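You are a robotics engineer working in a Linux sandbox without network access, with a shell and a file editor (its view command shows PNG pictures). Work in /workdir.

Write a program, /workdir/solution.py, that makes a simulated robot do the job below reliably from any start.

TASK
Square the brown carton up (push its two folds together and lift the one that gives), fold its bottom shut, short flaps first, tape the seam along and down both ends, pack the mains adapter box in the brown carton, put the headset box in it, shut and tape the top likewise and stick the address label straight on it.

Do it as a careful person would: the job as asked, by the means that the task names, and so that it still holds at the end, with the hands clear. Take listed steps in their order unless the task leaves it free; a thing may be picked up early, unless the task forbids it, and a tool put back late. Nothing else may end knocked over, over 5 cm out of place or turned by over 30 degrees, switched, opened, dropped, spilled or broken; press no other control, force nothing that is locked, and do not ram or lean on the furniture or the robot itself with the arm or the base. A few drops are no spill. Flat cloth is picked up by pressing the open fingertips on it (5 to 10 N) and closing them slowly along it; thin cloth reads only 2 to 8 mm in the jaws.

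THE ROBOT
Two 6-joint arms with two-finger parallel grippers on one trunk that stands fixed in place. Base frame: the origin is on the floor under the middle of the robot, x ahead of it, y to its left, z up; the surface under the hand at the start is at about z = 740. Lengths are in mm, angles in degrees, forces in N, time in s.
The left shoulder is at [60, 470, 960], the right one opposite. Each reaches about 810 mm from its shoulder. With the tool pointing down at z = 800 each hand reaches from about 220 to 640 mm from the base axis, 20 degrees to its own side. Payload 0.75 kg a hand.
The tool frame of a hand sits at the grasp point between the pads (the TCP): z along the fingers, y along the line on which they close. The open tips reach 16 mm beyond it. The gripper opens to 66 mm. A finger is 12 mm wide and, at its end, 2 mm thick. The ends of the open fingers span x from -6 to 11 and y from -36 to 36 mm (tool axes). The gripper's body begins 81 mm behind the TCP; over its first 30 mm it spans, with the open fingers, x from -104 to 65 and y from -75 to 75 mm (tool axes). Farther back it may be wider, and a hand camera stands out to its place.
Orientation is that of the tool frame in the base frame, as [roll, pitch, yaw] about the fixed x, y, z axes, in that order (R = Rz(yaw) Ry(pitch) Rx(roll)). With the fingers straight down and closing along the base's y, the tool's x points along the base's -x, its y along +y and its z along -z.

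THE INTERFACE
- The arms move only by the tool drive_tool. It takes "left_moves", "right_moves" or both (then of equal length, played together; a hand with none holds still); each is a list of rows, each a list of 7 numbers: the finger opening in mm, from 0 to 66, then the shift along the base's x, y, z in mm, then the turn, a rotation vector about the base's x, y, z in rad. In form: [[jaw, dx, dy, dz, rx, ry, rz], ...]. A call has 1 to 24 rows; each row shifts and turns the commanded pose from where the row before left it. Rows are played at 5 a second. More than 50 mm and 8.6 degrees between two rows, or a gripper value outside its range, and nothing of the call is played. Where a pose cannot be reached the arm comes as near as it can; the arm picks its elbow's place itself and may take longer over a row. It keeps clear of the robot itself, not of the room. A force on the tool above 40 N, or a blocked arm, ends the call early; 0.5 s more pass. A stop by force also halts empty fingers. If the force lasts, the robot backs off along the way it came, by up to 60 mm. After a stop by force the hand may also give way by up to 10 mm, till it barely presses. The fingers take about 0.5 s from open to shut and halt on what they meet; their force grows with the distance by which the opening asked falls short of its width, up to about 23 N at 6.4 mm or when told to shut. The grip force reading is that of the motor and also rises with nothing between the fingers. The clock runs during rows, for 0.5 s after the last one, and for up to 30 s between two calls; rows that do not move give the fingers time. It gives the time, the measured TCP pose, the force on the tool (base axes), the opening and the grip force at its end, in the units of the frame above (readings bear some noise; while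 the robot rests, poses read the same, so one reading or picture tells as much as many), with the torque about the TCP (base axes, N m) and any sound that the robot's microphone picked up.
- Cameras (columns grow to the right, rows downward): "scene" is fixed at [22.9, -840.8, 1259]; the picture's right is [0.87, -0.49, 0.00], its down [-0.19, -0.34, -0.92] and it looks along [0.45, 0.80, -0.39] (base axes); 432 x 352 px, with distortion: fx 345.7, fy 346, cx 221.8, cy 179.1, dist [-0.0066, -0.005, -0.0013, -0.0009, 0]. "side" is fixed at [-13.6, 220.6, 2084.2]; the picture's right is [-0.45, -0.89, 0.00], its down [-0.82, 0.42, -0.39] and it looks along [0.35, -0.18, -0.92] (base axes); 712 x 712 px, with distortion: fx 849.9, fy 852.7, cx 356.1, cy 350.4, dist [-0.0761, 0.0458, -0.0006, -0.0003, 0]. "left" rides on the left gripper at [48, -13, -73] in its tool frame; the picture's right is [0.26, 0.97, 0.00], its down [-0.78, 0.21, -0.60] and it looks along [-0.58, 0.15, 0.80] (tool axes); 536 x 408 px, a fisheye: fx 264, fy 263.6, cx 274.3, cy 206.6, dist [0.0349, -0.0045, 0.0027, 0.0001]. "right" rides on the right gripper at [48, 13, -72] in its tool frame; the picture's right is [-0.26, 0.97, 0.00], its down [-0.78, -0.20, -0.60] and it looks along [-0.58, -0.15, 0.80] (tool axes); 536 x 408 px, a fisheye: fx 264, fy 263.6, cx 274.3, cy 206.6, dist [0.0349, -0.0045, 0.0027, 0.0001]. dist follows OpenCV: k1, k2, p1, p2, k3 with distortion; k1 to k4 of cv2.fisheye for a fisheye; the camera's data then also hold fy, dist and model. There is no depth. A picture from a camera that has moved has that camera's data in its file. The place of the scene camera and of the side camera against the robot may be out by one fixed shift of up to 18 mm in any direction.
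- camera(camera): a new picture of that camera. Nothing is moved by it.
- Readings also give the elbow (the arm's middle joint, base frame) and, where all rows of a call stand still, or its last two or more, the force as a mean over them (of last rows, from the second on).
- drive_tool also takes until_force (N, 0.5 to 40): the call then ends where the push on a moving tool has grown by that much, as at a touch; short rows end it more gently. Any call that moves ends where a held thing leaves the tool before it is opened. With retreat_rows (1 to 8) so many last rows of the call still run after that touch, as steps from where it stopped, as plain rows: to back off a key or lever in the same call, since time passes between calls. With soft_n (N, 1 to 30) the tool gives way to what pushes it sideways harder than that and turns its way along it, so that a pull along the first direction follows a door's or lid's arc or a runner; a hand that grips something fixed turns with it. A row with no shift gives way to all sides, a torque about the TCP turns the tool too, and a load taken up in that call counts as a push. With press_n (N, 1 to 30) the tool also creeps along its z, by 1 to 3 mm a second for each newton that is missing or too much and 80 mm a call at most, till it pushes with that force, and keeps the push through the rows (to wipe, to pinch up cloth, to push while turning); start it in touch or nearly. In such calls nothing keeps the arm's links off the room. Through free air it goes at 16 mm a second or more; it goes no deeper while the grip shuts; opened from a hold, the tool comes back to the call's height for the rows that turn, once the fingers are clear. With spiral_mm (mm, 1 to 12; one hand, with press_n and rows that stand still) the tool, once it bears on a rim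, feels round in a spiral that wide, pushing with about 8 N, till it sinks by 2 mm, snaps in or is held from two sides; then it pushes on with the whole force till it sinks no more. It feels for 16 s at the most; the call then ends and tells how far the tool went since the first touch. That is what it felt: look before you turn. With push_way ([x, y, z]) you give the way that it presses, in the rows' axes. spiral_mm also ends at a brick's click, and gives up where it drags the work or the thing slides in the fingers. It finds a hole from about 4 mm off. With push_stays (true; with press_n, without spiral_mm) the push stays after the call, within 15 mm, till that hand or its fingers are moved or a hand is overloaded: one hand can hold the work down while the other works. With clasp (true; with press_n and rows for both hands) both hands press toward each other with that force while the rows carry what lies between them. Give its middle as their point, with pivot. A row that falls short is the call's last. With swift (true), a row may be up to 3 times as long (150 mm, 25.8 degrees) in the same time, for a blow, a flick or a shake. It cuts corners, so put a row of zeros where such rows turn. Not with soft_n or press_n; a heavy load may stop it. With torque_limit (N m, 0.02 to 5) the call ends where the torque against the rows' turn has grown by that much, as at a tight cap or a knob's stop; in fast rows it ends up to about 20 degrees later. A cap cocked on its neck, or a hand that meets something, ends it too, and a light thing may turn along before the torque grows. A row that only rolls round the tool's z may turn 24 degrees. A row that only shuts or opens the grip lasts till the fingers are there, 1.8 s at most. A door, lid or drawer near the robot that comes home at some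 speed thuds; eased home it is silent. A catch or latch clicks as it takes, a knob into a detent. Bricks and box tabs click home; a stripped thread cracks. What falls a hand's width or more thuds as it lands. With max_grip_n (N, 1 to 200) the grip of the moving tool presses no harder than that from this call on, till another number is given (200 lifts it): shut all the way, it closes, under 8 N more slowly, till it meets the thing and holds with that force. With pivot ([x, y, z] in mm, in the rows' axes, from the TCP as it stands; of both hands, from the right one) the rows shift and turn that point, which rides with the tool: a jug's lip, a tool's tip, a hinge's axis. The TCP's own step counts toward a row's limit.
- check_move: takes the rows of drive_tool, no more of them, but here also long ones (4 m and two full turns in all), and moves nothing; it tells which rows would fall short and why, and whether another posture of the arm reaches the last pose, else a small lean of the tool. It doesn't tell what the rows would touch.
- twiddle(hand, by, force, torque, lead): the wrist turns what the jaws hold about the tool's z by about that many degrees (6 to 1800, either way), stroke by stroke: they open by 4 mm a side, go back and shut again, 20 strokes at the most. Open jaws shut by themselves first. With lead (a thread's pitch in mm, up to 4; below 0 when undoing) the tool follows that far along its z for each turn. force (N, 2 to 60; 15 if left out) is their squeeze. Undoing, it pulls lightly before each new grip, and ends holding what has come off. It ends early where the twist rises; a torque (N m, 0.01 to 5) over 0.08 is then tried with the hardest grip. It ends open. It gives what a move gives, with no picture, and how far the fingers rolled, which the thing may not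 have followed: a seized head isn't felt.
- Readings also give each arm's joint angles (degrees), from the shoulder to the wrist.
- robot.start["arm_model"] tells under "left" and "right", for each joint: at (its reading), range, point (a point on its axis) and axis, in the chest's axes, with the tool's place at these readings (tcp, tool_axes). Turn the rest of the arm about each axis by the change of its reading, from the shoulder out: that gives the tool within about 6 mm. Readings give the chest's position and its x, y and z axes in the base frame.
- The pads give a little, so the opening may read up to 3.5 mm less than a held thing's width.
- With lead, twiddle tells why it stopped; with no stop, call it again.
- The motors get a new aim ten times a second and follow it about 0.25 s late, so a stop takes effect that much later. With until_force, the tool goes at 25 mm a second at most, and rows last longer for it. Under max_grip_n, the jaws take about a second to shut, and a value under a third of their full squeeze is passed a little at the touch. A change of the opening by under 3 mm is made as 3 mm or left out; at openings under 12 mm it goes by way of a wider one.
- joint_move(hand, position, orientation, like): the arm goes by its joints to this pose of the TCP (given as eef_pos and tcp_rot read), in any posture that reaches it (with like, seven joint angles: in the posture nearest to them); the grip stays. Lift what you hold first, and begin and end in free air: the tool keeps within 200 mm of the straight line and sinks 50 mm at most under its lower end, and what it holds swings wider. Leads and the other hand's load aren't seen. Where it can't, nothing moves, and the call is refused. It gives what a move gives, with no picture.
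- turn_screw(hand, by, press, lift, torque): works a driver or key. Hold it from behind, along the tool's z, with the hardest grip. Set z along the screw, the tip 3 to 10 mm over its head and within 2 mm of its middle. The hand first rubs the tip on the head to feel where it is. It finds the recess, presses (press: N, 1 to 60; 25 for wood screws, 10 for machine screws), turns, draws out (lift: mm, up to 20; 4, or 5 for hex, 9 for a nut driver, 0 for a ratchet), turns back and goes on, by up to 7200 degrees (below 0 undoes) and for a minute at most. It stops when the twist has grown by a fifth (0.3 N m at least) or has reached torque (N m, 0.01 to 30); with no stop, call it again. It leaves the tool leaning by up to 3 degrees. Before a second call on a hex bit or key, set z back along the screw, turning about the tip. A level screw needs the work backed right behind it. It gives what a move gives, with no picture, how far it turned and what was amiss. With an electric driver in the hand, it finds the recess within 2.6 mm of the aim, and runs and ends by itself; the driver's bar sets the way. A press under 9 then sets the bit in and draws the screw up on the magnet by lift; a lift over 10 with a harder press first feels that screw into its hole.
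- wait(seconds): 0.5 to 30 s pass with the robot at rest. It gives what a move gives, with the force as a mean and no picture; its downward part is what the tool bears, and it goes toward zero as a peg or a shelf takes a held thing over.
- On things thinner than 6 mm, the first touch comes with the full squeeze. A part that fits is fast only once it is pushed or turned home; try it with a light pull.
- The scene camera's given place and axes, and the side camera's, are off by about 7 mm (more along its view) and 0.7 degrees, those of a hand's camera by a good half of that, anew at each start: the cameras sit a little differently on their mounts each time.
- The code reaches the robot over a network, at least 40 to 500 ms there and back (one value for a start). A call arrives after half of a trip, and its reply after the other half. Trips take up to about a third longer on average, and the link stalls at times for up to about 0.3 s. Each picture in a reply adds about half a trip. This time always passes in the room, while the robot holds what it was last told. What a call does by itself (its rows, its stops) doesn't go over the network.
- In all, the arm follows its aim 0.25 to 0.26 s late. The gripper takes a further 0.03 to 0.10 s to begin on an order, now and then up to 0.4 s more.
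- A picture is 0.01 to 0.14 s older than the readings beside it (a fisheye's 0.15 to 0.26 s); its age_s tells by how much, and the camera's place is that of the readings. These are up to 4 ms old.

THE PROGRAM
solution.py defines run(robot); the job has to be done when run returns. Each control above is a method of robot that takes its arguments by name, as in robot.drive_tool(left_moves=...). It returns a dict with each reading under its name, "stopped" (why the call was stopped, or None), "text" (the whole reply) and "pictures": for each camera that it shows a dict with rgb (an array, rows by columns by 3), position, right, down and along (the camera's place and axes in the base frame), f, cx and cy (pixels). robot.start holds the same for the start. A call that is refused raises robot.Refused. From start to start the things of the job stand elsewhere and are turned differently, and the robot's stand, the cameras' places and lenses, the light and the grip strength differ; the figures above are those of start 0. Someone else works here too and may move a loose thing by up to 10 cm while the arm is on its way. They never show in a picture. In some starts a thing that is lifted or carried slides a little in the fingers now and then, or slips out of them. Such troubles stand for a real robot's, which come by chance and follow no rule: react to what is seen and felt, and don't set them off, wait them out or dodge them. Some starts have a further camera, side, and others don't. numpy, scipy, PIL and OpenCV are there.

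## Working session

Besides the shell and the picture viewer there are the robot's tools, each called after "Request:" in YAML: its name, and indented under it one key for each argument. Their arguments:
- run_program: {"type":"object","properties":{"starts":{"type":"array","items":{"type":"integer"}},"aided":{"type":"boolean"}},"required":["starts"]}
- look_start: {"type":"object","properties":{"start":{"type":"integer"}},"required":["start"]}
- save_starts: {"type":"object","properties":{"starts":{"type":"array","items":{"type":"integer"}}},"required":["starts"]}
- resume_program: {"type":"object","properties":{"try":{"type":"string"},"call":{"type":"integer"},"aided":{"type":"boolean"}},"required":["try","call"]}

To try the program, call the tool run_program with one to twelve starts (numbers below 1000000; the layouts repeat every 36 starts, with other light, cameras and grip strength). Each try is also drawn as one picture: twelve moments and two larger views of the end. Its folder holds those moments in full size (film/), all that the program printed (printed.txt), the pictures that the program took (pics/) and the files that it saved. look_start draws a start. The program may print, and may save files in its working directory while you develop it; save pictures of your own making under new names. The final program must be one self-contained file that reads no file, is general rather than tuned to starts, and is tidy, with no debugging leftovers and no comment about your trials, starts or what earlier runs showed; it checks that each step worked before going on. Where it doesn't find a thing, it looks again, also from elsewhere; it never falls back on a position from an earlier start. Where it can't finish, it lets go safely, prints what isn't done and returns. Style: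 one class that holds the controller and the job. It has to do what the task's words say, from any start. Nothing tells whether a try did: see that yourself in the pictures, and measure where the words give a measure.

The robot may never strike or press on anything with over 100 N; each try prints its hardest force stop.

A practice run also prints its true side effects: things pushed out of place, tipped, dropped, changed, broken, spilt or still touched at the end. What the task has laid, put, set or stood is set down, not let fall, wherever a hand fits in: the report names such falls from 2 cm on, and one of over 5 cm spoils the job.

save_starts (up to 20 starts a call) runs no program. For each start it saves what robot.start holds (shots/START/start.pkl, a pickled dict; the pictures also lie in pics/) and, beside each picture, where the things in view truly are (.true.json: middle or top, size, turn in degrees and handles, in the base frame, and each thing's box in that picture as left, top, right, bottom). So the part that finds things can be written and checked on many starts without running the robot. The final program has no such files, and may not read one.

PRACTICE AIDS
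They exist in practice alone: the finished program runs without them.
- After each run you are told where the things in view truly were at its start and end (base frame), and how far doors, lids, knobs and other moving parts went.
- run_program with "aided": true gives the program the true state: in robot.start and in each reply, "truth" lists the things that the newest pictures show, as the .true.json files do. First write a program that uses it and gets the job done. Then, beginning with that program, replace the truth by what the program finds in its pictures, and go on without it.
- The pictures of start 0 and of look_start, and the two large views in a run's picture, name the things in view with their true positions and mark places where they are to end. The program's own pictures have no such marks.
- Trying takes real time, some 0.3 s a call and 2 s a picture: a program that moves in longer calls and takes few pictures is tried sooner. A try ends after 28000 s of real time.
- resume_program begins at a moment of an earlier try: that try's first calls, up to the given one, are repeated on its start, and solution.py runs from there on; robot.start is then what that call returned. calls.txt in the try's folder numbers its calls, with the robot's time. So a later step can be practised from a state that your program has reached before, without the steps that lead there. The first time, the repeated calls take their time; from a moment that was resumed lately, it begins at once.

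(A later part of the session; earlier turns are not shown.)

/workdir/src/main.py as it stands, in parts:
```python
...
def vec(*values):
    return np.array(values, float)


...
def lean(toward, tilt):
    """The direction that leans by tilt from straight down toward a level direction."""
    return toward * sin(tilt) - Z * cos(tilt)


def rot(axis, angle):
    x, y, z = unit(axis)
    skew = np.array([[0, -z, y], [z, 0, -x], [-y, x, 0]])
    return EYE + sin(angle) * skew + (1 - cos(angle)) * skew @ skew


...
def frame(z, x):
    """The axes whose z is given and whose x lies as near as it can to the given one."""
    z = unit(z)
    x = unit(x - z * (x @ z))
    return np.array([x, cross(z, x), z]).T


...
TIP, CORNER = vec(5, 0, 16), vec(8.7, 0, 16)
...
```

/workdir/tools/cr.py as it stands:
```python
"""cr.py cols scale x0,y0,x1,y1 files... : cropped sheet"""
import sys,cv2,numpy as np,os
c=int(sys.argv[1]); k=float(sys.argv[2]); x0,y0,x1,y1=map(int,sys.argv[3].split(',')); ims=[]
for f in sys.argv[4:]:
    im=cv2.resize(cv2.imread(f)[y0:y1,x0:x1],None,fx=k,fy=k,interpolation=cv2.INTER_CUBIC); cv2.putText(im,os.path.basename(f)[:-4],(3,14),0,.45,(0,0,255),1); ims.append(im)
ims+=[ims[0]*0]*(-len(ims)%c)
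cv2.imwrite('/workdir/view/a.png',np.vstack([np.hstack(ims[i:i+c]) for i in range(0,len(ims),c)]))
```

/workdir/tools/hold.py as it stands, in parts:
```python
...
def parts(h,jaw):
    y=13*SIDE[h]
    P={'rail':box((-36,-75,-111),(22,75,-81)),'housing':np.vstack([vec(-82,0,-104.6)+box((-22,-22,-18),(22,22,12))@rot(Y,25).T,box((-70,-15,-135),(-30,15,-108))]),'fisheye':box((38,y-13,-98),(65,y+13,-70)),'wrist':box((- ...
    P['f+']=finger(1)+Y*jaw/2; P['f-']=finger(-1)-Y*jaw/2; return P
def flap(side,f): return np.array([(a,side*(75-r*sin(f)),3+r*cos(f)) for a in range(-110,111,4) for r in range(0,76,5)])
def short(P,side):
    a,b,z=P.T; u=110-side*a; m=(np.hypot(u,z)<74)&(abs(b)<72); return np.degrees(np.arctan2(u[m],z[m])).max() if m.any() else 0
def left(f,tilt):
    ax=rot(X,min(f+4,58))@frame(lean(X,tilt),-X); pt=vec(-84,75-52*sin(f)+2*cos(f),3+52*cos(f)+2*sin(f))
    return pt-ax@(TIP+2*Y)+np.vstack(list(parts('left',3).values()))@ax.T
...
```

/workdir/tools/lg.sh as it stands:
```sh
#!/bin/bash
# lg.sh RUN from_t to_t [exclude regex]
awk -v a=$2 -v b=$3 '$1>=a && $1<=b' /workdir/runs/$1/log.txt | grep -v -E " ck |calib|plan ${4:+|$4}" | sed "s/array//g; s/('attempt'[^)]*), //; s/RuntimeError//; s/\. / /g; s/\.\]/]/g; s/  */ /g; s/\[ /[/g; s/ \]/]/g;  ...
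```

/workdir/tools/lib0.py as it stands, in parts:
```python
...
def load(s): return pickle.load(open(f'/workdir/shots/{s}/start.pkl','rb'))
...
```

```bash
cd /workdir; cat > /tmp/hs.py <<'E'
import sys; sys.path.insert(0,'/workdir/tools')
from hold import *
PR=parts('right',64); A0=np.vstack([v[::2] for v in PR.values()])-TIP
FAR=KDTree(np.vstack([flap(1,f) for f in range(0,43,6)])); NEAR={f:KDTree(flap(-1,f)) for f in(0,-10)}; LH={lt:KDTree(np.vstack([left(f,lt)[::2] for f in(14,28,42)])) for lt in (28,42)}
res=[]
for b,z,roll,tilt,yaw in itertools.product((0,8,16,24),(-20,-26),(16,22,28,34),(28,34,40),(-30,-17,-4,10)):
    ax=rot(Z,yaw)@rot(X,roll)@frame(lean(-X,tilt),-Y); A=vec(-42,b,z)+A0@ax.T
    L,R=short(A,-1),short(A,1)
    if L<95 or R<92: continue
    q=lambda T:min(40,T.query(A,distance_upper_bound=40)[0].min())
    far,n0,n10,hh,h2=q(FAR),q(NEAR[0]),q(NEAR[-10]),q(LH[28]),q(LH[42])
    res.append((min(far,n10+6,hh-8),b,z,roll,tilt,yaw,L,R,far,n0,n10,hh,h2))
print('score b z roll tilt yaw L R far n0 n10 hh28 hh42')
for r in sorted(res,reverse=True)[:16]: print(*np.round(r).astype(int))
E
time python /tmp/hs.py
```

```text
score b z roll tilt yaw L R far n0 n10 hh28 hh42
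7 24 -20 34 40 -17 99 97 17 1 1 27 29
7 8 -20 28 40 -17 97 98 16 1 1 19 36
7 8 -26 34 34 -4 110 99 20 1 1 24 39
7 0 -20 28 40 -4 96 103 11 1 1 25 40
7 16 -26 34 34 -4 110 99 18 1 1 28 35
7 8 -20 34 40 -17 99 97 25 1 1 19 38
7 8 -26 28 34 -4 108 96 12 1 1 24 35
7 16 -20 34 40 -17 99 97 22 0 1 23 33
7 16 -26 28 34 -4 108 96 11 1 1 27 31
7 24 -26 34 34 -4 110 99 12 0 1 27 31
7 16 -26 28 40 -17 105 101 7 1 1 28 34
7 8 -26 34 40 -4 106 109 12 1 1 31 40
7 24 -26 34 40 -4 106 109 8 1 1 32 36
7 8 -20 22 34 -4 98 94 10 1 1 19 31
7 16 -20 34 40 -4 98 105 15 1 1 30 37
7 8 -20 34 40 -4 98 105 18 1 1 27 40
real	0m1.167s
user	0m1.311s
sys	0m0.048s
```

```bash
cd /workdir; cat > /tmp/hs.py <<'E'
import sys; sys.path.insert(0,'/workdir/tools')
from hold import *
PR=parts('right',64); A0=np.vstack([v[::2] for v in PR.values()])-TIP
FAR=KDTree(np.vstack([flap(1,f) for f in range(0,43,6)])); LH={lt:KDTree(np.vstack([left(f,lt)[::2] for f in(14,28,42)])) for lt in (28,42)}
def near(A):
    a,b,z=A.T; u=b+73; m=(np.hypot(u,z-3)<75)&(abs(a)<110); return np.degrees(np.arctan2(u[m],z[m]-3)).min() if m.any() else 20
res=[]
def one(a,b,z,roll,tilt,yaw):
    ax=rot(Z,yaw)@rot(X,roll)@frame(lean(-X,tilt),-Y); A=vec(a,b,z)+A0@ax.T
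    L,R=short(A,-1),short(A,1)
    q=lambda T:min(40,T.query(A,distance_upper_bound=40)[0].min())
    far,n,hh,h2=q(FAR),near(A),q(LH[28]),q(LH[42])
    return (min(far,n/2+15,hh-8,L-85,R-83),b,z,roll,tilt,yaw,L,R,far,n,hh,h2)
for o in itertools.product((0,8,16,24,32),(-18,-22,-26),(16,22,28,34),(28,34,40),(-30,-17,-4,10)): res.append(one(-42,*o))
print('score b z roll tilt yaw L R far near hh28 hh42')
for r in [one(-42,6,-31,16,34,-4)]+sorted(res,reverse=True)[:14]: print(*np.round(r).astype(int))
E
time python /tmp/hs.py
```

```text
score b z roll tilt yaw L R far near hh28 hh42
1 6 -31 16 34 -4 111 98 1 -13 28 31
6 8 -18 22 34 -4 95 93 9 -18 17 30
5 32 -26 34 28 -4 113 93 5 -17 18 21
5 8 -22 22 34 -4 101 96 8 -20 20 31
5 32 -26 34 34 -4 110 99 5 -17 24 27
5 24 -26 28 28 -4 112 90 5 -14 19 22
5 32 -26 34 40 -4 106 109 5 -15 30 31
5 8 -26 22 28 -4 110 88 11 -21 21 26
5 16 -18 28 34 -4 97 95 8 -21 21 29
5 16 -18 28 40 -4 94 101 8 -21 28 34
5 0 -18 16 34 -4 93 91 5 -16 17 31
4 24 -26 28 34 -4 108 96 4 -14 25 28
4 16 -26 22 28 -4 110 88 4 -11 19 23
4 8 -26 22 34 -4 106 95 4 -22 23 32
4 8 -18 22 40 -4 92 99 4 -18 26 35
real	0m3.925s
user	0m4.026s
sys	0m0.052s
```

```bash
cd /workdir; for s in 86 78; do echo "== $s"; W=150 tools/lg.sh 089_start$s 110 $([ $s = 86 ] && echo 290 || echo 560) "L87[0-4]|L889|find|glance|L84|L85|L876|drag_m| push_folds|L888" | sed -E 's/F\[[^]]*\] //g; s/ g[0-9.]+//g'| head -44; done
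```

```text
== 86
 121 L880 l tip[-189 5 3] lag[1 -6 0] | r tip[188 -3 4] lag[1 3 0] 
 125 L882 l tip[-164 -22 10] lag[-25 21 -7] | r tip[163 -4 71] lag[9 4 1] 
 132 L885 l tip[-206 -1 18] lag[1 0 -1] | r tip[188 0 86] lag[0 0 0] 
 142 look [325 -329 -89 2 0 0 0 -0] err [-0.9 0.5 -0.3] z746 fit (243, 0.98)
 142 opening [-40 120 0 0] {'addre': 20, 'stand': 8}
 158 look [290 -205 -89 2 0 -0 0 0] err [-0.4 1.4 -0.5] z746 fit (220, 1.0)
 158 opening [0 0 0 0] {'addre': 14, 'stand': 13}
 173 L880 l tip[-187 1 3] lag[-1 -1 -2] | r tip[187 -2 4] lag[1 2 -1] 
 177 L882 l tip[-187 2 14] lag[-3 -2 -13] | r tip[182 -5 65] lag[-11 5 7] 
 190 look [293 -207 -89 2 1 0 1 -0] err [-1.1 2 0.4] z746 fit (219, 0.99)
 190 opening [0 0 0 0] {'addre': 11, 'stand': 15}
 207 L880 l tip[-173 -7 12] lag[-16 7 -10] | r tip[180 -5 8] lag[9 5 -3] 
 211 L882 l tip[-172 -5 16] lag[-17 5 -14] | r tip[161 -3 73] lag[10 3 -1] 
 218 L885 l tip[-206 0 18] lag[1 0 -1] | r tip[186 -3 86] lag[2 3 0] 
 227 look [291 -186 -89 2 0 0 -0 -0] err [-2.1 1.3 0.2] z746 fit (212, 0.98)
 227 FAIL open the carton ('the walls have not parted') [('open_carton', 1435), ('expect', 348)] call 113
 227 fail [293.5 -187.1 -89.4] z746  
 235 look [292 -185 -89 2 6 -1 -1 0] err [-1.3 1.8 0.3] z746 fit (211, 0.98)
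 237 look [292 -185 -89 2 6 -1 -1 0] err [-1.7 1.9 0.3] z746 fit (220, 0.98)
 237 opening [0 0 0 0] {'addre': 13, 'stand': 12}
 253 L880 l tip[-187 3 4] lag[-2 -3 -2] | r tip[188 1 5] lag[0 -1 -1] 
 257 L882 l tip[-180 -3 12] lag[-9 3 -10] | r tip[163 -3 73] lag[9 3 -1] 
 264 L885 l tip[-205 1 16] lag[0 -1 1] | r tip[187 -2 85] lag[1 2 2] 
 273 look [300 -189 -89 2 0 -0 0 0] err [-0.6 1.9 -0.2] z746 fit (217, 0.9)
 273 opening [0 0 0 0] {'addre': 9, 'stand': 23}
 290 L880 l tip[-187 0 4] lag[-1 0 -2] | r tip[188 0 5] lag[1 0 -2] 
== 78
 127 look [345 -102 -96 2 0 0 0 0] err [-1.2 -1.1 0.7] z746 fit (268, 0.97)
 127 opening [-40 0 0 25] {'tape ': 8, 'stand': 8}
 149 look [311 -101 -96 2 0 0 0 0] err [-1.2 -1.6 0.4] z746 fit (237, 0.97)
 149 opening [0 -40 0 25] {'tape ': 10, 'stand': 6}
 168 look [315 -136 -96 2 0 0 0 0] err [-1.4 -1.3 0.7] z746 fit (249, 0.96)
 183 L880 l tip[-186 0 5] lag[-2 -1 -1] | r tip[187 3 7] lag[2 -3 -1] 
 187 L882 l tip[-171 -11 11] lag[-18 10 -7] | r tip[162 0 77] lag[10 0 -5] 
 194 L885 l tip[-205 -2 20] lag[0 0 -1] | r tip[188 1 88] lag[0 -1 0] 
 203 look [326 -145 -90 2 0 0 0 0] err [-0.6 -0.5 0.1] z746 fit (258, 0.96)
 203 opening [-40 0 0 0] {'tape ': 12, 'stand': 4}
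 220 look [293 -142 -90 2 -0 0 0 0] err [4.2 -2.4 0.4] z746 fit (194, 0.91)
 220 opening [0 40 0 0] {'heads': 24, 'tape ': 8, 'stand': 22}
 239 look [295 -94 -90 2 -0 0 0 0] err [1.4 -1.2 0.4] z746 fit (206, 0.98)
 239 opening [0 0 0 0] {'heads': 17, 'addre': 18, 'tape ': 9, 'stand': 24}
 257 L880 l tip[-187 1 4] lag[-1 -1 -1] | r tip[188 3 5] lag[1 -3 -1] 
 261 L882 l tip[-174 -4 11] lag[-15 4 -8] | r tip[160 -1 77] lag[11 1 -5] 
 268 L885 l tip[-205 0 18] lag[0 0 0] | r tip[187 0 87] lag[0 0 1] 
 276 look [309 -99 -85 2 0 0 0 0] err [-2 -1.5 0] z746 fit (229, 0.98)
 276 opening [80 0 30 -25] {'addre': 16, 'stand': 4}
 297 look [391 -94 -58 2 0 -0 0 -0] err [-0.8 -1.1 0.2] z746 fit (279, 0.98)
 297 opening [0 0 0 -25] {'addre': 6, 'tape ': 23, 'stand': 8}
 321 L880 l tip[-183 2 8] lag[-5 -1 -5] | r tip[190 -1 5] lag[-1 1 1] 
 325 L882 l tip[-174 6 18] lag[-15 -5 -14] | r tip[135 -3 69] lag[37 3 3] 
 332 L885 l tip[-204 1 19] lag[-1 0 -1] | r tip[189 0 87] lag[-1 0 0] 
 340 look [373 -64 -57 2 1 -0 0 -1] err [-0.9 -1.3 0.6] z746 fit (260, 0.98)
 340 FAIL open the carton ('the walls have not parted') [('open_carton', 1435), ('expect', 348)] call 155
 340 fail [374.2 -62.3 -57.3] z746  
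 346 look [373 -64 -57 1 0 -6 0 -3] err [-1.4 -1.3 0.6] z746 fit (278, 0.98)
 348 look [373 -64 -57 1 0 -6 0 -3] err [-1.3 -1.4 0.5] z746 fit (278, 0.97)
 348 opening [40 -40 0 -25] {'addre': 4, 'tape ': 23, 'stand': 10, 'leafl': 21}
 374 look [417 -100 -55 2 0 -0 0 -0] err [-0.7 -0.5 0.1] z746 fit (266, 0.98)
 374 opening [0 0 0 0] {'addre': 0, 'stand': 13}
 402 L880 l tip[-188 -1 4] lag[-1 1 -1] | r tip[188 -2 3] lag[0 2 2] 
 405 L882 l tip[-186 -1 5] lag[-4 1 -2] | r tip[181 -4 72] lag[-10 4 0] 
 418 look [417 -100 -55 2 1 0 1 -1] err [0.2 -1.2 0.2] z746 fit (284, 0.98)
 418 opening [0 0 0 0] {'addre': 0, 'stand': 13}
 444 L880 l tip[-186 -1 5] lag[-2 1 -3] | r tip[190 -2 2] lag[-2 2 0] 
 448 L882 l tip[-187 0 4] lag[-3 0 -1] | r tip[182 -3 70] lag[-10 3 1] 
 460 look [418 -98 -55 2 1 1 1 -1] err [0.2 -0.6 0.6] z746 fit (273, 0.99)
 460 opening [0 0 0 0] {'addre': 0, 'stand': 12}
 487 L880 l tip[-187 -1 5] lag[-1 1 -2] | r tip[188 -3 2] lag[0 3 4] 
 491 L882 l tip[-187 -1 4] lag[-2 1 -1] | r tip[182 -4 71] lag[-10 4 1] 
 505 look [417 -97 -55 2 1 1 1 -2] err [-0.3 -0.3 0.6] z746 fit (280, 1.0)
 505 FAIL open the carton ('the walls have not parted') [('open_carton', 1435), ('expect', 348)] call 228
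```

```bash
cd /workdir; for d in runs/088_start* runs/089_start*; do echo -n "${d#runs/}: "; grep -E "L88[02] |L87[0-9] .*\|| opening " $d/log.txt | awk '/opening/{o=$0; sub(/.*opening /,"",o); sub(/ \{.*/,"",o); n=split(o,a,/[] []+/); tw=a[n-1]} {print}' | grep -E "L88[02] " | sed -E 's/F\[[^]]*\] //g; s/ g[0-9.]+//g; s/lag\[[^]]*\]//g; s/ +/ /g; s/\[ /[/g; s/^ ?[0-9]+ L88[02] //; s/[lr] tip//g; s/ \| //; s/\] /]/g' | paste -sd' ' | cut -c1-260; done; grep -n "L8[0-9][0-9]" runs/088_start36/log.txt | head -8 | cut -c1-120
```

```text
088_start36: 
088_start38: 
088_start42: 
088_start48: 
088_start50: 
088_start57: 
088_start59: 
088_start67: 
088_start71: 
088_start94: 
089_start103: [-189 4 3][188 -1 5] [-188 1 3][169 2 76]
089_start107: [-188 2 3][189 -2 3] [-185 4 6][174 3 75]
089_start130: [-187 0 5][190 -1 5] [-186 0 4][174 -1 73]
089_start45: [-187 1 4][190 -2 7] [-187 0 2][172 -1 75]
089_start49: [-187 3 3][190 -2 4] [-188 1 1][171 1 73]
089_start72: [-187 1 4][189 1 5] [-187 1 4][170 2 74]
089_start74: [-190 2 2][190 0 6] [-188 2 3][174 0 74]
089_start78: [-186 0 5][187 3 7] [-171 -11 11][162 0 77] [-187 1 4][188 3 5] [-174 -4 11][160 -1 77] [-183 2 8][190 -1 5] [-174 6 18][135 -3 69] [-188 -1 4][188 -2 3] [-186 -1 5][181 -4 72] [-186 -1 5][190 -2 2] [-187 0 4][182 -3 70] [-187 -1 5][188 -3 2] [-187 -1 4][182 -
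089_start84: [-188 2 4][189 -1 5] [-188 1 4][172 1 73]
089_start86: [-189 5 3][188 -3 4] [-164 -22 10][163 -4 71] [-187 1 3][187 -2 4] [-187 2 14][182 -5 65] [-173 -7 12][180 -5 8] [-172 -5 16][161 -3 73] [-187 3 4][188 1 5] [-180 -3 12][163 -3 73] [-187 0 4][188 0 5] [-187 2 3][171 1 74]
089_start93: [-186 2 4][186 -2 3] [-183 4 6][172 -1 72]
089_start95: [-185 -2 6][185 -1 4] [-175 8 15][139 8 68] [-187 0 3][188 -2 4] [-186 -1 3][179 -6 74] [-187 0 4][187 -3 4] [-185 -1 3][171 -2 73]
22:  95   L859 l tip[-204   -1  111] lag[0 1 1] F[1 1 3] g0.0 | r tip[205   1 112] lag[-1 -1  0] F[ 0 -7  1] g65.9 
24: 100   L861 l tip[-202    0   16] lag[ 2  0 -1] F[-3 -2  2] g0.0 | r tip[199  -1  16] lag[1 1 0] F[-1  2  2] g65.9 
25: 102   L863 l tip[-199    2    3] lag[ 0 -2 -5] F[-11 -10  11] g0.0 | r tip[200  -1   2] lag[-1  1 -3] F[  4 -12  15]
26: 105   L867 l tip[-188    3    3] lag[ 0 -3 -1] F[-11  -2   3] g0.0 | r tip[189   1   4] lag[ 0 -1  0] F[ 9  0 -2] g6
27: 109   L869 l tip[-188    1    3] lag[-2 -1 -1] F[ 0  8 -5] g0.0 | r tip[171   1  74] lag[ 1 -1 -2] F[10  0 -3] g65.9
28: 116   L872 l tip[-205   -2   17] lag[0 2 0] F[ 7  6 -5] g0.0 | r tip[188   1  85] lag[ 0 -1  1] F[0 2 3] g65.9 
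29: 118   L876 l tip[-219    0  133] lag[0 0 0] F[ 0  1 -4] g0.0 | r tip[211   1 183] lag[ 0 -1  0] F[ 0 -1 -4] g65.9 
33: 133   L896 r tip[208 -39 146] lag[-2  1  1] F[1 0 3] g65.9 
```

```bash
cd /workdir; for d in runs/08[5-9]_start*; do echo -n "${d#runs/}:$(grep -c ' push_folds \[' $d/log.txt) "; done; echo; for s in 78 86 95 49 93; do echo $s; grep -E "L8(76|80|82) " runs/089_start$s/log.txt | sed -E 's/ g[0-9.]+//g; s/ +/ /g; s/\[ /[/g; s/^ ?[0-9]+ //; s/ tip//g; s/ lag//g' | head -15| paste - - - | sed -E 's/L8[0-9]+//g' | cut -c1-260; done
```

```text
085_start0:8 085_start12:2 085_start31:2 085_start39:2 085_start41:0 085_start45:0 085_start56:2 085_start58:2 085_start62:0 085_start64:0 088_start36:2 088_start38:1 088_start42:4 088_start48:2 088_start50:4 088_start57:4 088_start59:2 088_start67:2 088_start71:0 088_start94:2 089_start103:2 089_start107:2 089_start130:2 089_start45:2 089_start49:2 089_start72:2 089_start74:2 089_start78:18 089_start84:2 089_start86:10 089_start93:2 089_start95:6 
78
 l[-195 -1 5][-3 0 -7] F[-10 -9 17] | r[199 1 3][-1 -1 -4] F[14 -7 32] 	 l[-186 0 5][-2 -1 -1] F[-13 -3 2] | r[187 3 7][2 -3 -1] F[10 0 -1] 	 l[-171 -11 11][-18 10 -7] F[5 3 -3] | r[162 0 77][10 0 -5] F[1 0 -5] 
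 l[-198 -1 3][-1 1 -5] F[-13 -7 20] | r[199 1 3][-1 -1 -4] F[13 -8 29] 	 l[-187 1 4][-1 -1 -1] F[-10 1 3] | r[188 3 5][1 -3 -1] F[10 -1 -2] 	 l[-174 -4 11][-15 4 -8] F[6 4 -4] | r[160 -1 77][11 1 -5] F[1 0 -6] 
 l[-197 2 5][-1 0 -7] F[-15 1 17] | r[200 -1 2][-1 1 -4] F[0 -7 11] 	 l[-183 2 8][-5 -1 -5] F[-7 -1 3] | r[190 -1 5][-1 1 1] F[9 2 -3] 	 l[-174 6 18][-15 -5 -14] F[3 0 2] | r[135 -3 69][37 3 3] F[0 4 -4] 
 l[-198 -1 4][0 1 -6] F[-15 1 19] | r[199 -2 2][0 2 -3] F[-2 -10 10] 	 l[-188 -1 4][-1 1 -1] F[-15 -1 0] | r[188 -2 3][0 2 2] F[12 11 -2] 	 l[-186 -1 5][-4 1 -2] F[0 0 -6] | r[181 -4 72][-10 4 0] F[15 8 -1] 
 l[-199 -2 3][1 2 -5] F[-16 2 19] | r[197 -1 2][1 1 -3] F[-1 -9 11] 	 l[-186 -1 5][-2 1 -3] F[-12 -2 0] | r[190 -2 2][-2 2 0] F[12 9 1] 	 l[-187 0 4][-3 0 -1] F[-1 0 -6] | r[182 -3 70][-10 3 1] F[15 7 -2] 
86
 l[-195 0 3][-3 -1 -5] F[-13 -11 8] | r[196 -3 2][2 3 -3] F[6 -14 32] 	 l[-189 5 3][1 -6 0] F[-14 -4 4] | r[188 -3 4][1 3 0] F[10 1 -4] 	 l[-164 -22 10][-25 21 -7] F[12 10 -5] | r[163 -4 71][9 4 1] F[1 -1 -5] 
 l[-198 -1 2][0 1 -4] F[-14 -6 11] | r[199 -1 2][-1 1 -3] F[8 -11 31] 	 l[-187 1 3][-1 -1 -2] F[-18 -5 0] | r[187 -2 4][1 2 -1] F[11 3 -6] 	 l[-187 2 14][-3 -2 -13] F[-16 -3 12] | r[182 -5 65][-11 5 7] F[19 0 -21] 
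 l[-198 0 3][0 0 -5] F[-14 -6 13] | r[197 -1 2][1 1 -3] F[6 -12 33] 	 l[-173 -7 12][-16 7 -10] F[-3 -2 0] | r[180 -5 8][9 5 -3] F[2 2 -2] 	 l[-172 -5 16][-17 5 -14] F[8 3 -4] | r[161 -3 73][10 3 -1] F[1 0 -5] 
 l[-198 0 3][0 0 -5] F[-15 -7 14] | r[199 0 2][-1 0 -3] F[10 -10 30] 	 l[-187 3 4][-2 -3 -2] F[-9 0 0] | r[188 1 5][0 -1 -1] F[9 3 -4] 	 l[-180 -3 12][-9 3 -10] F[-1 -1 -1] | r[163 -3 73][9 3 -1] F[-1 -1 -4] 
 l[-196 1 3][-3 -1 -5] F[-7 -2 10] | r[198 0 2][0 0 -4] F[8 -8 27] 	 l[-187 0 4][-1 0 -2] F[-16 -4 2] | r[188 0 5][1 0 -2] F[10 2 -2] 	 l[-187 2 3][-2 -2 -1] F[-6 0 -6] | r[171 1 74][1 -1 -2] F[7 0 -2] 
95
 l[-197 -2 3][-1 2 -4] F[-12 4 6] | r[199 0 3][-1 0 -4] F[4 3 10] 	 l[-185 -2 6][-4 2 -4] F[-10 1 2] | r[185 -1 4][3 1 2] F[7 -2 1] 	 l[-175 8 15][-14 -8 -13] F[12 -2 -4] | r[139 8 68][32 -8 5] F[8 12 -3] 
 l[-197 1 2][-1 1 -4] F[-11 3 9] | r[199 0 3][0 0 -5] F[3 0 10] 	 l[-187 0 3][-1 2 -2] F[-13 1 1] | r[188 -2 4][1 2 0] F[3 -9 2] 	 l[-186 -1 3][-3 2 -2] F[1 -3 -4] | r[179 -6 74][-8 6 -1] F[18 7 -1] 
 l[-196 2 2][-2 0 -4] F[-12 4 9] | r[198 1 3][0 -1 -4] F[-1 -5 9] 	 l[-187 0 4][-1 1 -2] F[-17 3 2] | r[187 -3 4][1 3 3] F[9 -1 0] 	 l[-185 -1 3][-4 2 -2] F[3 -5 -6] | r[171 -2 73][1 2 -1] F[15 8 -1] 
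49
 l[-197 0 1][-2 0 -3] F[-9 -6 4] | r[198 -2 2][0 2 -3] F[4 -8 22] 	 l[-187 3 3][-2 -3 -3] F[-14 -3 1] | r[190 -2 4][-1 2 0] F[12 4 -3] 	 l[-188 1 1][-2 -1 -1] F[2 7 -3] | r[171 1 73][1 -1 -1] F[9 1 -3] 
93
 l[-197 2 3][-1 0 -5] F[-16 1 20] | r[199 -2 2][0 2 -3] F[1 -6 10] 	 l[-186 2 4][-2 0 -2] F[-13 -1 -1] | r[186 -2 3][2 2 1] F[8 4 -3] 	 l[-183 4 6][-6 -2 -4] F[-4 -1 -1] | r[172 -1 72][0 1 -1] F[9 0 -3] 
```

```bash
cd /workdir; W=170 tools/lg.sh 089_start78 880 975 | tail -18; ls runs/089_start78/*fail*; cd runs/089_start78; f=$(ls s*fail_scene.jpg | tail -2); python ../../tools/cr.py 3 1.15 0,0,432,352 $(ls s*take_gun_scene.jpg | tail -1) $f; cd ..; W=170 ../tools/lg.sh 089_start74 440 490 | tail -14
```

```text
 932 L1049 r tip[116 -34 54] lag[-2 -1 1] F[3 10 0] g0.0 C[2 1 -1] B lw92 
 932 fold_long_flaps [327.6 -79.5 -43.3] z866 tilt 90 B lw92 
 941 look [328 -79 -42 91 88 90 85 90] err [0.8 0.5 0.9] z866 B lw92 fit (186, 0.92)
 950 L1079 r tip[259 -255 -37] lag[-1 0 0] F[0 1 3] g65.9 
 951 find tape gun None err None (7, 0.16)
 958 L1079 r tip[237 -274 103] lag[-1 -1 1] F[0 0 -4] g65.9 
 959 find tape gun None err None (0, 0.0)
 961 L1079 r tip[181 -189 104] lag[-2 1 0] F[-1 -5 -3] g65.9 
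 962 find tape gun None err None (0, 0.0)
 964 L1079 r tip[304 -65 103] lag[-1 1 0] F[-4 -10 -3] g65.9 
 965 find tape gun None err None (0, 0.0)
 967 L1079 r tip[66 18 104] lag[2 0 0] F[1 -12 -4] g65.9 
 968 find tape gun None err None (0, 0.0)
 972 L1079 r tip[336 -323 103] lag[-2 3 1] F[6 3 2] g65.9 
 973 find tape gun None err None (0, 0.0)
 973 FAIL shut and tape the bottom ('the tape gun is not to be seen') [('shut_and_tape', 1483), ('take_gun', 1079), ('close_in', 824), ('look_for', 818)] call 511
 973 fail [327.6 -80.5 -43.3] z866 tilt 90 B lw92 
 973 end cpu 200 MB 199
runs/089_start78/s155_fail_scene.jpg
runs/089_start78/s156_fail_side.jpg
runs/089_start78/s228_fail_scene.jpg
runs/089_start78/s229_fail_side.jpg
runs/089_start78/s452_fail_scene.jpg
runs/089_start78/s453_fail_side.jpg
runs/089_start78/s511_fail_scene.jpg
runs/089_start78/s512_fail_side.jpg
 451 L1083 r tip[399 -404 -167] lag[1 0 0] F[1 -1 5] g22.0 
 455 L1085 r tip[443 -381 -64] lag[4 1 6] F[0 -2 -9] g22.0 
 456 L1086 r tip[444 -381 -63] lag[3 1 5] F[4 0 -8] g22.0 
 458 L1088 r tip[452 -378 -18] lag[0 0 0] F[-2 1 0] g0.0 
 458 FAIL shut and tape the bottom ('a move was cut short (stopped in row 4 (right hand): the held thing left the tool; the commanded pose is now the measured one)') [('s
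 458 fail [304.2 -76.6 -36.3] z866 tilt 90 bb85 fb86 lb89 rb89 lw90 
 473 look [308 -75 -36 90 50 90 51 90] err [2.9 -1.6 -0.6] z866 bb52 fb52 lb87 rb87 lw90 fit (213, 0.88)
 478 L1027 r tip[51 37 116] lag[-1 0 -1] F[-4 -13 -5] g0.0 C[-3 0 1] bb52 fb52 lb87 rb87 lw90 
 480 L1028 r tip[52 36 61] lag[-2 1 0] F[3 15 2] g0.0 C[-3 0 1] bb52 fb52 lb87 rb87 lw90 
 482 L1029 r tip[52 35 29] lag[-2 2 9] F[1 1 5] g0.0 C[-3 0 1] bb62 fb52 lb88 rb88 lw90 
 484 L1032 r tip[53 26 6] lag[-3 -1 -1] F[2 8 13] g0.0 C[-2 -3 0] bb90 fb52 lb90 rb90 lw90 
 486 L1040 l tip[-51 -9 110] lag[1 3 -1] F[-5 6 -2] g55.6 C[-3 -3 0] bb90 fb52 lb90 rb90 lw90 
 488 glance fold_long_flaps [306 -73 -38 91 52 90 90 90] err [2.6 2.6 -1.4] was [3.9 1 0.4] (101, 0.86) bb90 fb52 lb90 rb90 lw90
 489 L1043 l tip[-50 -5 57] lag[0 0 1] F[0 -1 2] g55.6 C[0 -4 1] bb90 fb52 lb90 rb90 lw90 
```

View /workdir/view/a.png

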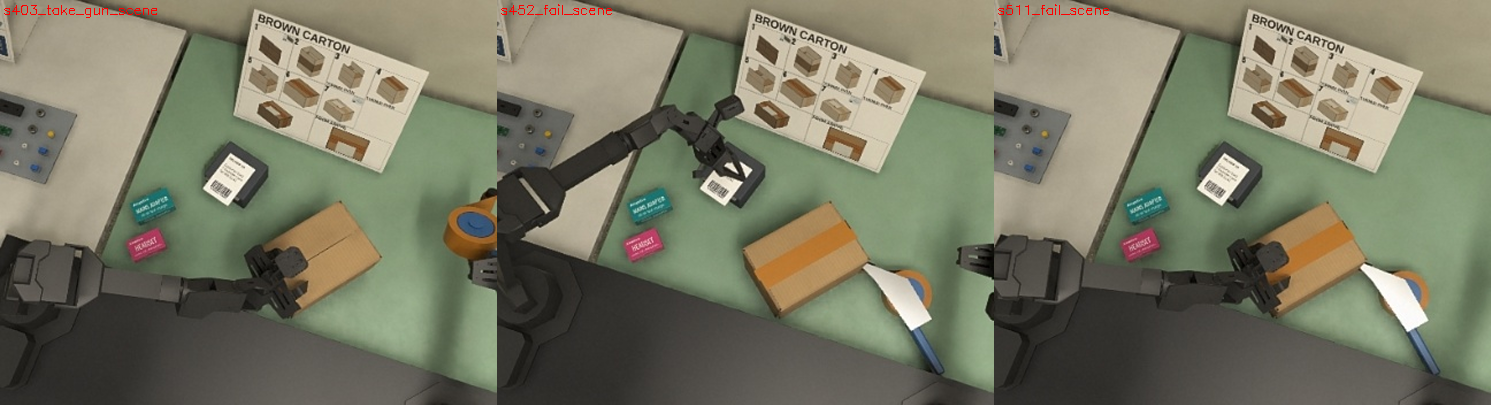

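```bash
cd /workdir; W=230 tools/lg.sh 089_start78 815 901 | sed -E 's/F\[[^]]*\] //g' | tail -26; grep FAIL runs/089_start78/log.txt | sed -n 3p | cut -c180-400; grep -iE "drop|fell|slip|side eff" runs/089_start78/printed.txt | head; ls runs/089_start78/ | grep -v -E "pkl|jpg"; tail -5 runs/089_start78/calls.txt | cut -c1-200
```

```text
 820 take_gun [333 -98 -41.3] z866 tilt 90 B ft3 lw92 
 829 grip [-45.4 -16.5 -11.9] beta 47.7 y [-0.02, -1.0, 0.01] (41, 0.59)
 831 L1147 l tip[-54 -14 7] lag[-1 4 0] g56.2 | r tip[247 24 89] lag[-1 1 -1] g21.8 C[0 -3 -1] B ft3 lw92 
 833 L1148 l tip[-54 -15 7] lag[-1 6 0] g56.2 | r tip[222 25 88] lag[-3 0 1] g23.4 C[0 -4 -1] B bt-3 ft4 lw92 
 840 L1149 l tip[-53 -14 7] lag[-1 5 1] g56.2 | r tip[153 27 197] lag[1 -2 -1] g21.8 C[1 -4 -1] B ft3 lw92 rip, rip
 842 L1150 l tip[-53 -13 7] lag[-2 4 0] g56.2 | r tip[150 28 178] lag[-1 -3 4] g21.8 C[0 -3 -1] B ft3 lw92 
 843 L1151 l tip[-53 -13 7] lag[-2 4 0] g56.2 | r tip[160 30 174] lag[0 -5 4] g22.6 C[0 -3 -1] B ft3 lw92 
 846 L1152 l tip[-53 -13 6] lag[-1 4 1] g56.2 | r tip[76 26 183] lag[-4 -1 2] g22.6 C[0 -3 -1] B ft3 lw92 rip, rip
 849 L1153 l tip[-68 31 59] lag[-2 -1 1] g56.6 C[1 -3 -1] B lw92 
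 851 L1154 l tip[-29 55 49] lag[-1 -2 1] g0.0 C[1 -3 -1] B lw92 
 854 L1155 l tip[-29 54 5] lag[-1 -1 1] g0.0 C[1 -3 -1] B lw92 
 862 L1157 l tip[-29 54 5] lag[-1 -1 1] g0.0 | r tip[-175 31 154] lag[-2 -4 4] g23.4 C[1 -3 -1] B lw92 rip, rip, riprip, rip
 868 L1158 l tip[-28 54 6] lag[-2 -1 0] g0.0 | r tip[-271 28 101] lag[2 0 -1] g21.8 C[1 -3 -1] B lw92 rip
 872 L1159 l tip[12 9 6] lag[0 3 0] g0.0 C[1 -2 -1] B lw92 
 874 L1161 l tip[12 8 5] lag[0 4 1] g0.0 | r tip[-249 30 103] lag[-7 -2 -2] g23.4 C[1 -2 -1] B lw92 rip
 875 L1161 l tip[13 8 6] lag[-1 4 0] g0.0 | r tip[-247 28 100] lag[-1 0 1] g23.4 C[1 -2 -1] B lw92 
 879 L1162 l tip[13 9 6] lag[-1 3 0] g0.0 | r tip[-246 26 29] lag[1 2 0] g23.4 C[1 -1 -1] B lw92 rip
 884 L1163 l tip[13 9 5] lag[-1 3 1] g0.0 | r tip[-187 26 209] lag[1 -1 -3] g22.2 C[1 -1 -1] B lw92 snap
 886 L1164 l tip[13 12 26] lag[-1 0 2] g0.0 C[1 -1 -1] B lw92 
 888 L1165 l tip[-54 192 82] lag[-1 -1 1] g0.0 C[1 -1 -1] B lw92 
 890 L1166 l tip[-55 192 82] lag[0 -1 1] g0.0 | r tip[-68 24 281] lag[-3 1 -6] g21.8 C[1 -1 -1] B lw92 
 890 tape_motion [335.5 -96.5 -41.3] z866 tilt 90 B lw92 
 898 L1110 r tip[280 -197 72] lag[-1 -1 -1] g21.8 
 900 L1111 r tip[282 -196 21] lag[0 0 0] g0.0 
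 900 FAIL shut and tape the bottom ('a move was cut short (stopped in row 4 (right hand): the held thing left the tool; the commanded pose is now the measured one)') [('shut_and_tape', 1487), ('put_gun_back', 1111)] call 452
 900 fail [327.6 -79.5 -43.3] z866 tilt 90 B lw92 
('shut_and_tape', 1487), ('put_gun_back', 1111), ('move', 299), ('play', 264)] call 452
calls.txt
film
film.png
log.txt
pics
printed.txt
solution.py
509 972.2 s drive_tool
510 973.3 s wait
511 973.4 s camera
512 973.6 s camera
513 973.7 s camera
```

```bash
cd /workdir/runs/089_start78; grep "find tape gun" log.txt | head -3; python - <<'E'
import pickle,glob
for f in sorted(glob.glob('v*.pkl'))[-14:]:
    r=pickle.load(open(f,'rb')); t=r['T'].get('blue tape gun'); print(f,round(r['t']),r['hand'],{k:t[k] for k in('centre','yaw','tilt','t')})
E
python ../../tools/cr.py 2 1.0 0,0,712,712 s453_fail_side.jpg s512_fail_side.jpg
```

```text
  26 find tape gun [ 374.1 -419.2   11. ] err [ 2.9 -0.4  1.3] (282, 0.94)
 805 find tape gun [ 375.1 -418.6   10.2] err [3.9 0.1 0.5] (89, 0.95)
 951 find tape gun None err None (7, 0.16)
v089.pkl 795 right {'centre': [372.0, -422.0, 769.0], 'yaw': 10.0, 'tilt': 0, 't': 670.2}
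v090.pkl 805 right {'centre': [372.0, -422.0, 769.0], 'yaw': 10.0, 'tilt': 0, 't': 805.4}
v091.pkl 829 right {'centre': [510.0, -259.0, 1082.0], 'yaw': -62.0, 'tilt': 88, 't': 828.8}
v092.pkl 913 left {'centre': [308.0, -358.0, 768.0], 'yaw': 46.0, 'tilt': 178, 't': 913.2}
v093.pkl 913 right {'centre': [308.0, -358.0, 768.0], 'yaw': 46.0, 'tilt': 178, 't': 913.2}
v094.pkl 925 left {'centre': [308.0, -358.0, 768.0], 'yaw': 46.0, 'tilt': 178, 't': 913.2}
v095.pkl 938 right {'centre': [307.0, -358.0, 767.0], 'yaw': 45.0, 'tilt': 176, 't': 937.6}
v096.pkl 941 right {'centre': [307.0, -358.0, 767.0], 'yaw': 45.0, 'tilt': 176, 't': 940.8}
v097.pkl 951 right {'centre': [307.0, -358.0, 767.0], 'yaw': 45.0, 'tilt': 176, 't': 951.1}
v098.pkl 959 right {'centre': [307.0, -358.0, 767.0], 'yaw': 45.0, 'tilt': 176, 't': 959.0}
v099.pkl 962 right {'centre': [307.0, -358.0, 767.0], 'yaw': 45.0, 'tilt': 176, 't': 961.7}
v100.pkl 965 right {'centre': [307.0, -358.0, 767.0], 'yaw': 45.0, 'tilt': 176, 't': 964.8}
v101.pkl 968 right {'centre': [307.0, -358.0, 767.0], 'yaw': 45.0, 'tilt': 176, 't': 968.2}
v102.pkl 973 right {'centre': [307.0, -358.0, 767.0], 'yaw': 45.0, 'tilt': 176, 't': 968.2}
```

View /workdir/view/a.png

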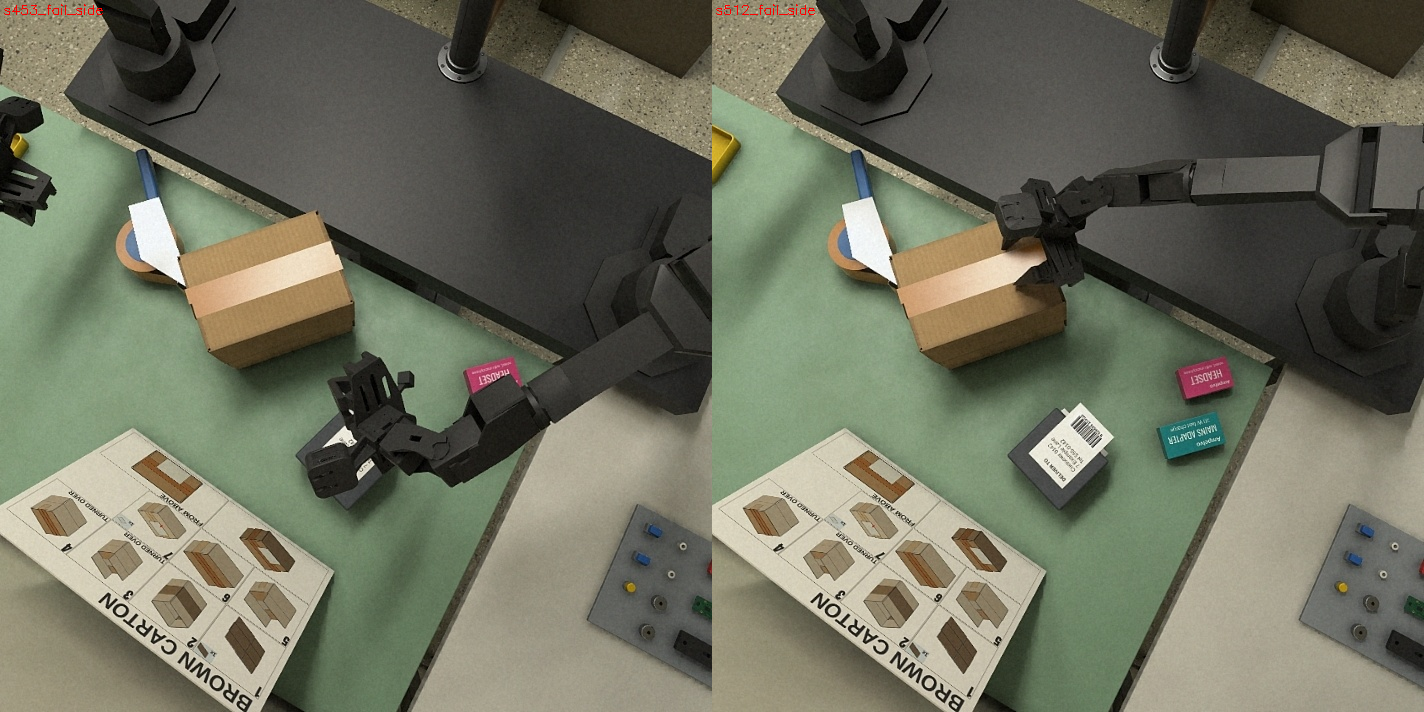

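```bash
cd /workdir; W=200 tools/lg.sh 089_start130 895 980 | sed -E 's/F\[[^]]*\] //g' | head -24; W=200 tools/lg.sh 089_start130 600 660 | sed -E 's/F\[[^]]*\] //g' | head -20; grep -E "park|plan " runs/089_start130/log.txt | cut -c1-250; cd runs/089_start130;  python ../../tools/cr.py 3 1.15 0,0,432,352 $(ls s*pull_label_scene.jpg | tail -1) $(ls s*fail_scene.jpg | tail -2)
```

```text
 898 find address label [570.8 40.6 9.9] err [-0.8 0.3 -0.5] (43, 1.0)
 899 L1288 l tip[-17 173 35] lag[-2 0 -2] g29.9 
 900 L1289 l tip[-3 193 -23] lag[0 0 0] g23.8 
 904 L1290 l tip[27 228 -23] lag[-2 0 -4] g0.0 
 906 L1292 l tip[5 204 -18] lag[1 0 1] g0.0 
 908 L1293 l tip[-1 195 71] lag[1 1 2] g0.0 
 908 pull_label [360.3 -120.8 -41.6] z792 tilt 90 B bt90 ft90 lt90 rt90 lw92 
 920 L1304 l tip[-30 -31 104] lag[0 1 1] g0.0 | r tip[150 -31 120] lag[0 1 0] g0.0 
 922 L1305 l tip[-28 -33 70] lag[-2 3 -16] g0.0 
 924 L1306 l tip[-25 -31 60] lag[-14 1 -50] g0.0 
 926 L1307 r tip[11 -31 41] lag[-1 1 -1] g0.0 
 928 L1308 r tip[10 -23 16] lag[0 -7 -11] g0.0 
 931 L1309 l tip[-59 -27 55] lag[-15 -3 -43] g5.8 
 932 L1311 l tip[-84 -28 32] lag[0 0 0] g4.8 
 932 FAIL stick the label on ('a move was cut short (stopped in row 3 (left hand): the held thing left the tool; the commanded pose is now the measured one)') [('stick_label', 1531), ('lay_label', 131
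 932 fail [340.1 -103 -41.6] z792 tilt 90 B bt90 ft90 lt90 rt90 lw92 
 942 look [338 -110 -42 88 83 90 89 90] err [2.6 -1.1 0.5] z792 B bt90 ft90 lt90 rt90 lw92 fit (228, 0.88)
 954 find address label None err None (0, 0.0)
 964 find address label None err None (0, 0.0)
 968 find address label None err None (0, 0.0)
 970 find address label None err None (1, 0.02)
 974 find address label None err None (0, 0.0)
 979 find address label None err None (0, 0.0)
 979 FAIL stick the label on ('the address label is not to be seen') [('stick_label', 1529), ('close_in', 824), ('look_for', 818)] call 623
 600 L1250 l tip[-289 87 -87] lag[1 -1 2] g52.4 
 602 L1253 l tip[-290 89 82] lag[2 -3 2] g52.4 
 602 take_box [355.9 -72.9 -83.6] z792 tilt 90 B bt-10 ft-10 lw92 
 605 L1268 l tip[-15 -2 124] lag[-1 2 1] g52.4 
 608 L1269 l tip[-1 0 -36] lag[-1 0 3] g52.4 
 611 L1270 l tip[22 -2 -80] lag[0 2 3] g66.0 
 615 L1272 l tip[-17 2 108] lag[0 -2 2] g66.0 
 618 packed ADP True [51 -4 -77] 95.0 0
 621 look [360 -73 -84 88 -10 -1 -10 0] err [3 0.4 -0.4] z792 B bt-10 ft-10 lw92 fit (199, 0.96)
 626 packed HDS False [-264 229 -86] 89.0 0
 628 L1247 l tip[-252 231 11] lag[2 -3 1] g66.0 
 630 find HDS [562.6 219.1 -90.5] err [2.5 0.8 0] (53, 0.95)
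 630 FAIL pack the HDS ('the left arm cannot reach [562 226 810]') [('<lambda>', 1587), ('pack', 1513), ('take_box', 1249)] call 400
 630 fail [356.9 -73.4 -83.6] z792 tilt 90 B bt-10 ft-10 lw92 
 638 look [360 -73 -84 88 -10 -1 -10 0] err [3.2 0.3 -0.5] z792 B bt-10 ft-10 lw92 fit (200, 0.97)
 643 packed HDS False [-265 229 -86] 89.0 0
 650 L1247 l tip[-292 235 11] lag[2 -1 1] g66.0 
 651 find HDS [560.7 218.9 -90.6] err [0.6 0.7 -0] (57, 1.0)
 652 L1249 l tip[-292 234 -57] lag[2 -2 -1] g66.0 
 655 L1250 l tip[-292 233 -89] lag[1 -1 1] g50.0 
  25 plan {'bottom': array([370., -95., -48.]), 'packing': array([355., -70., -82.]), 'opening': array([-80.,  80.,   0.,   0.]), 'top': array([ 355., -120.,  -48.]), 'standing': array([385., -60.])} edge 240.0 cpu 19
  57 park mains adapter box [440. 220.  -3.]
  73 park headset box [560. 220. -91.]
```

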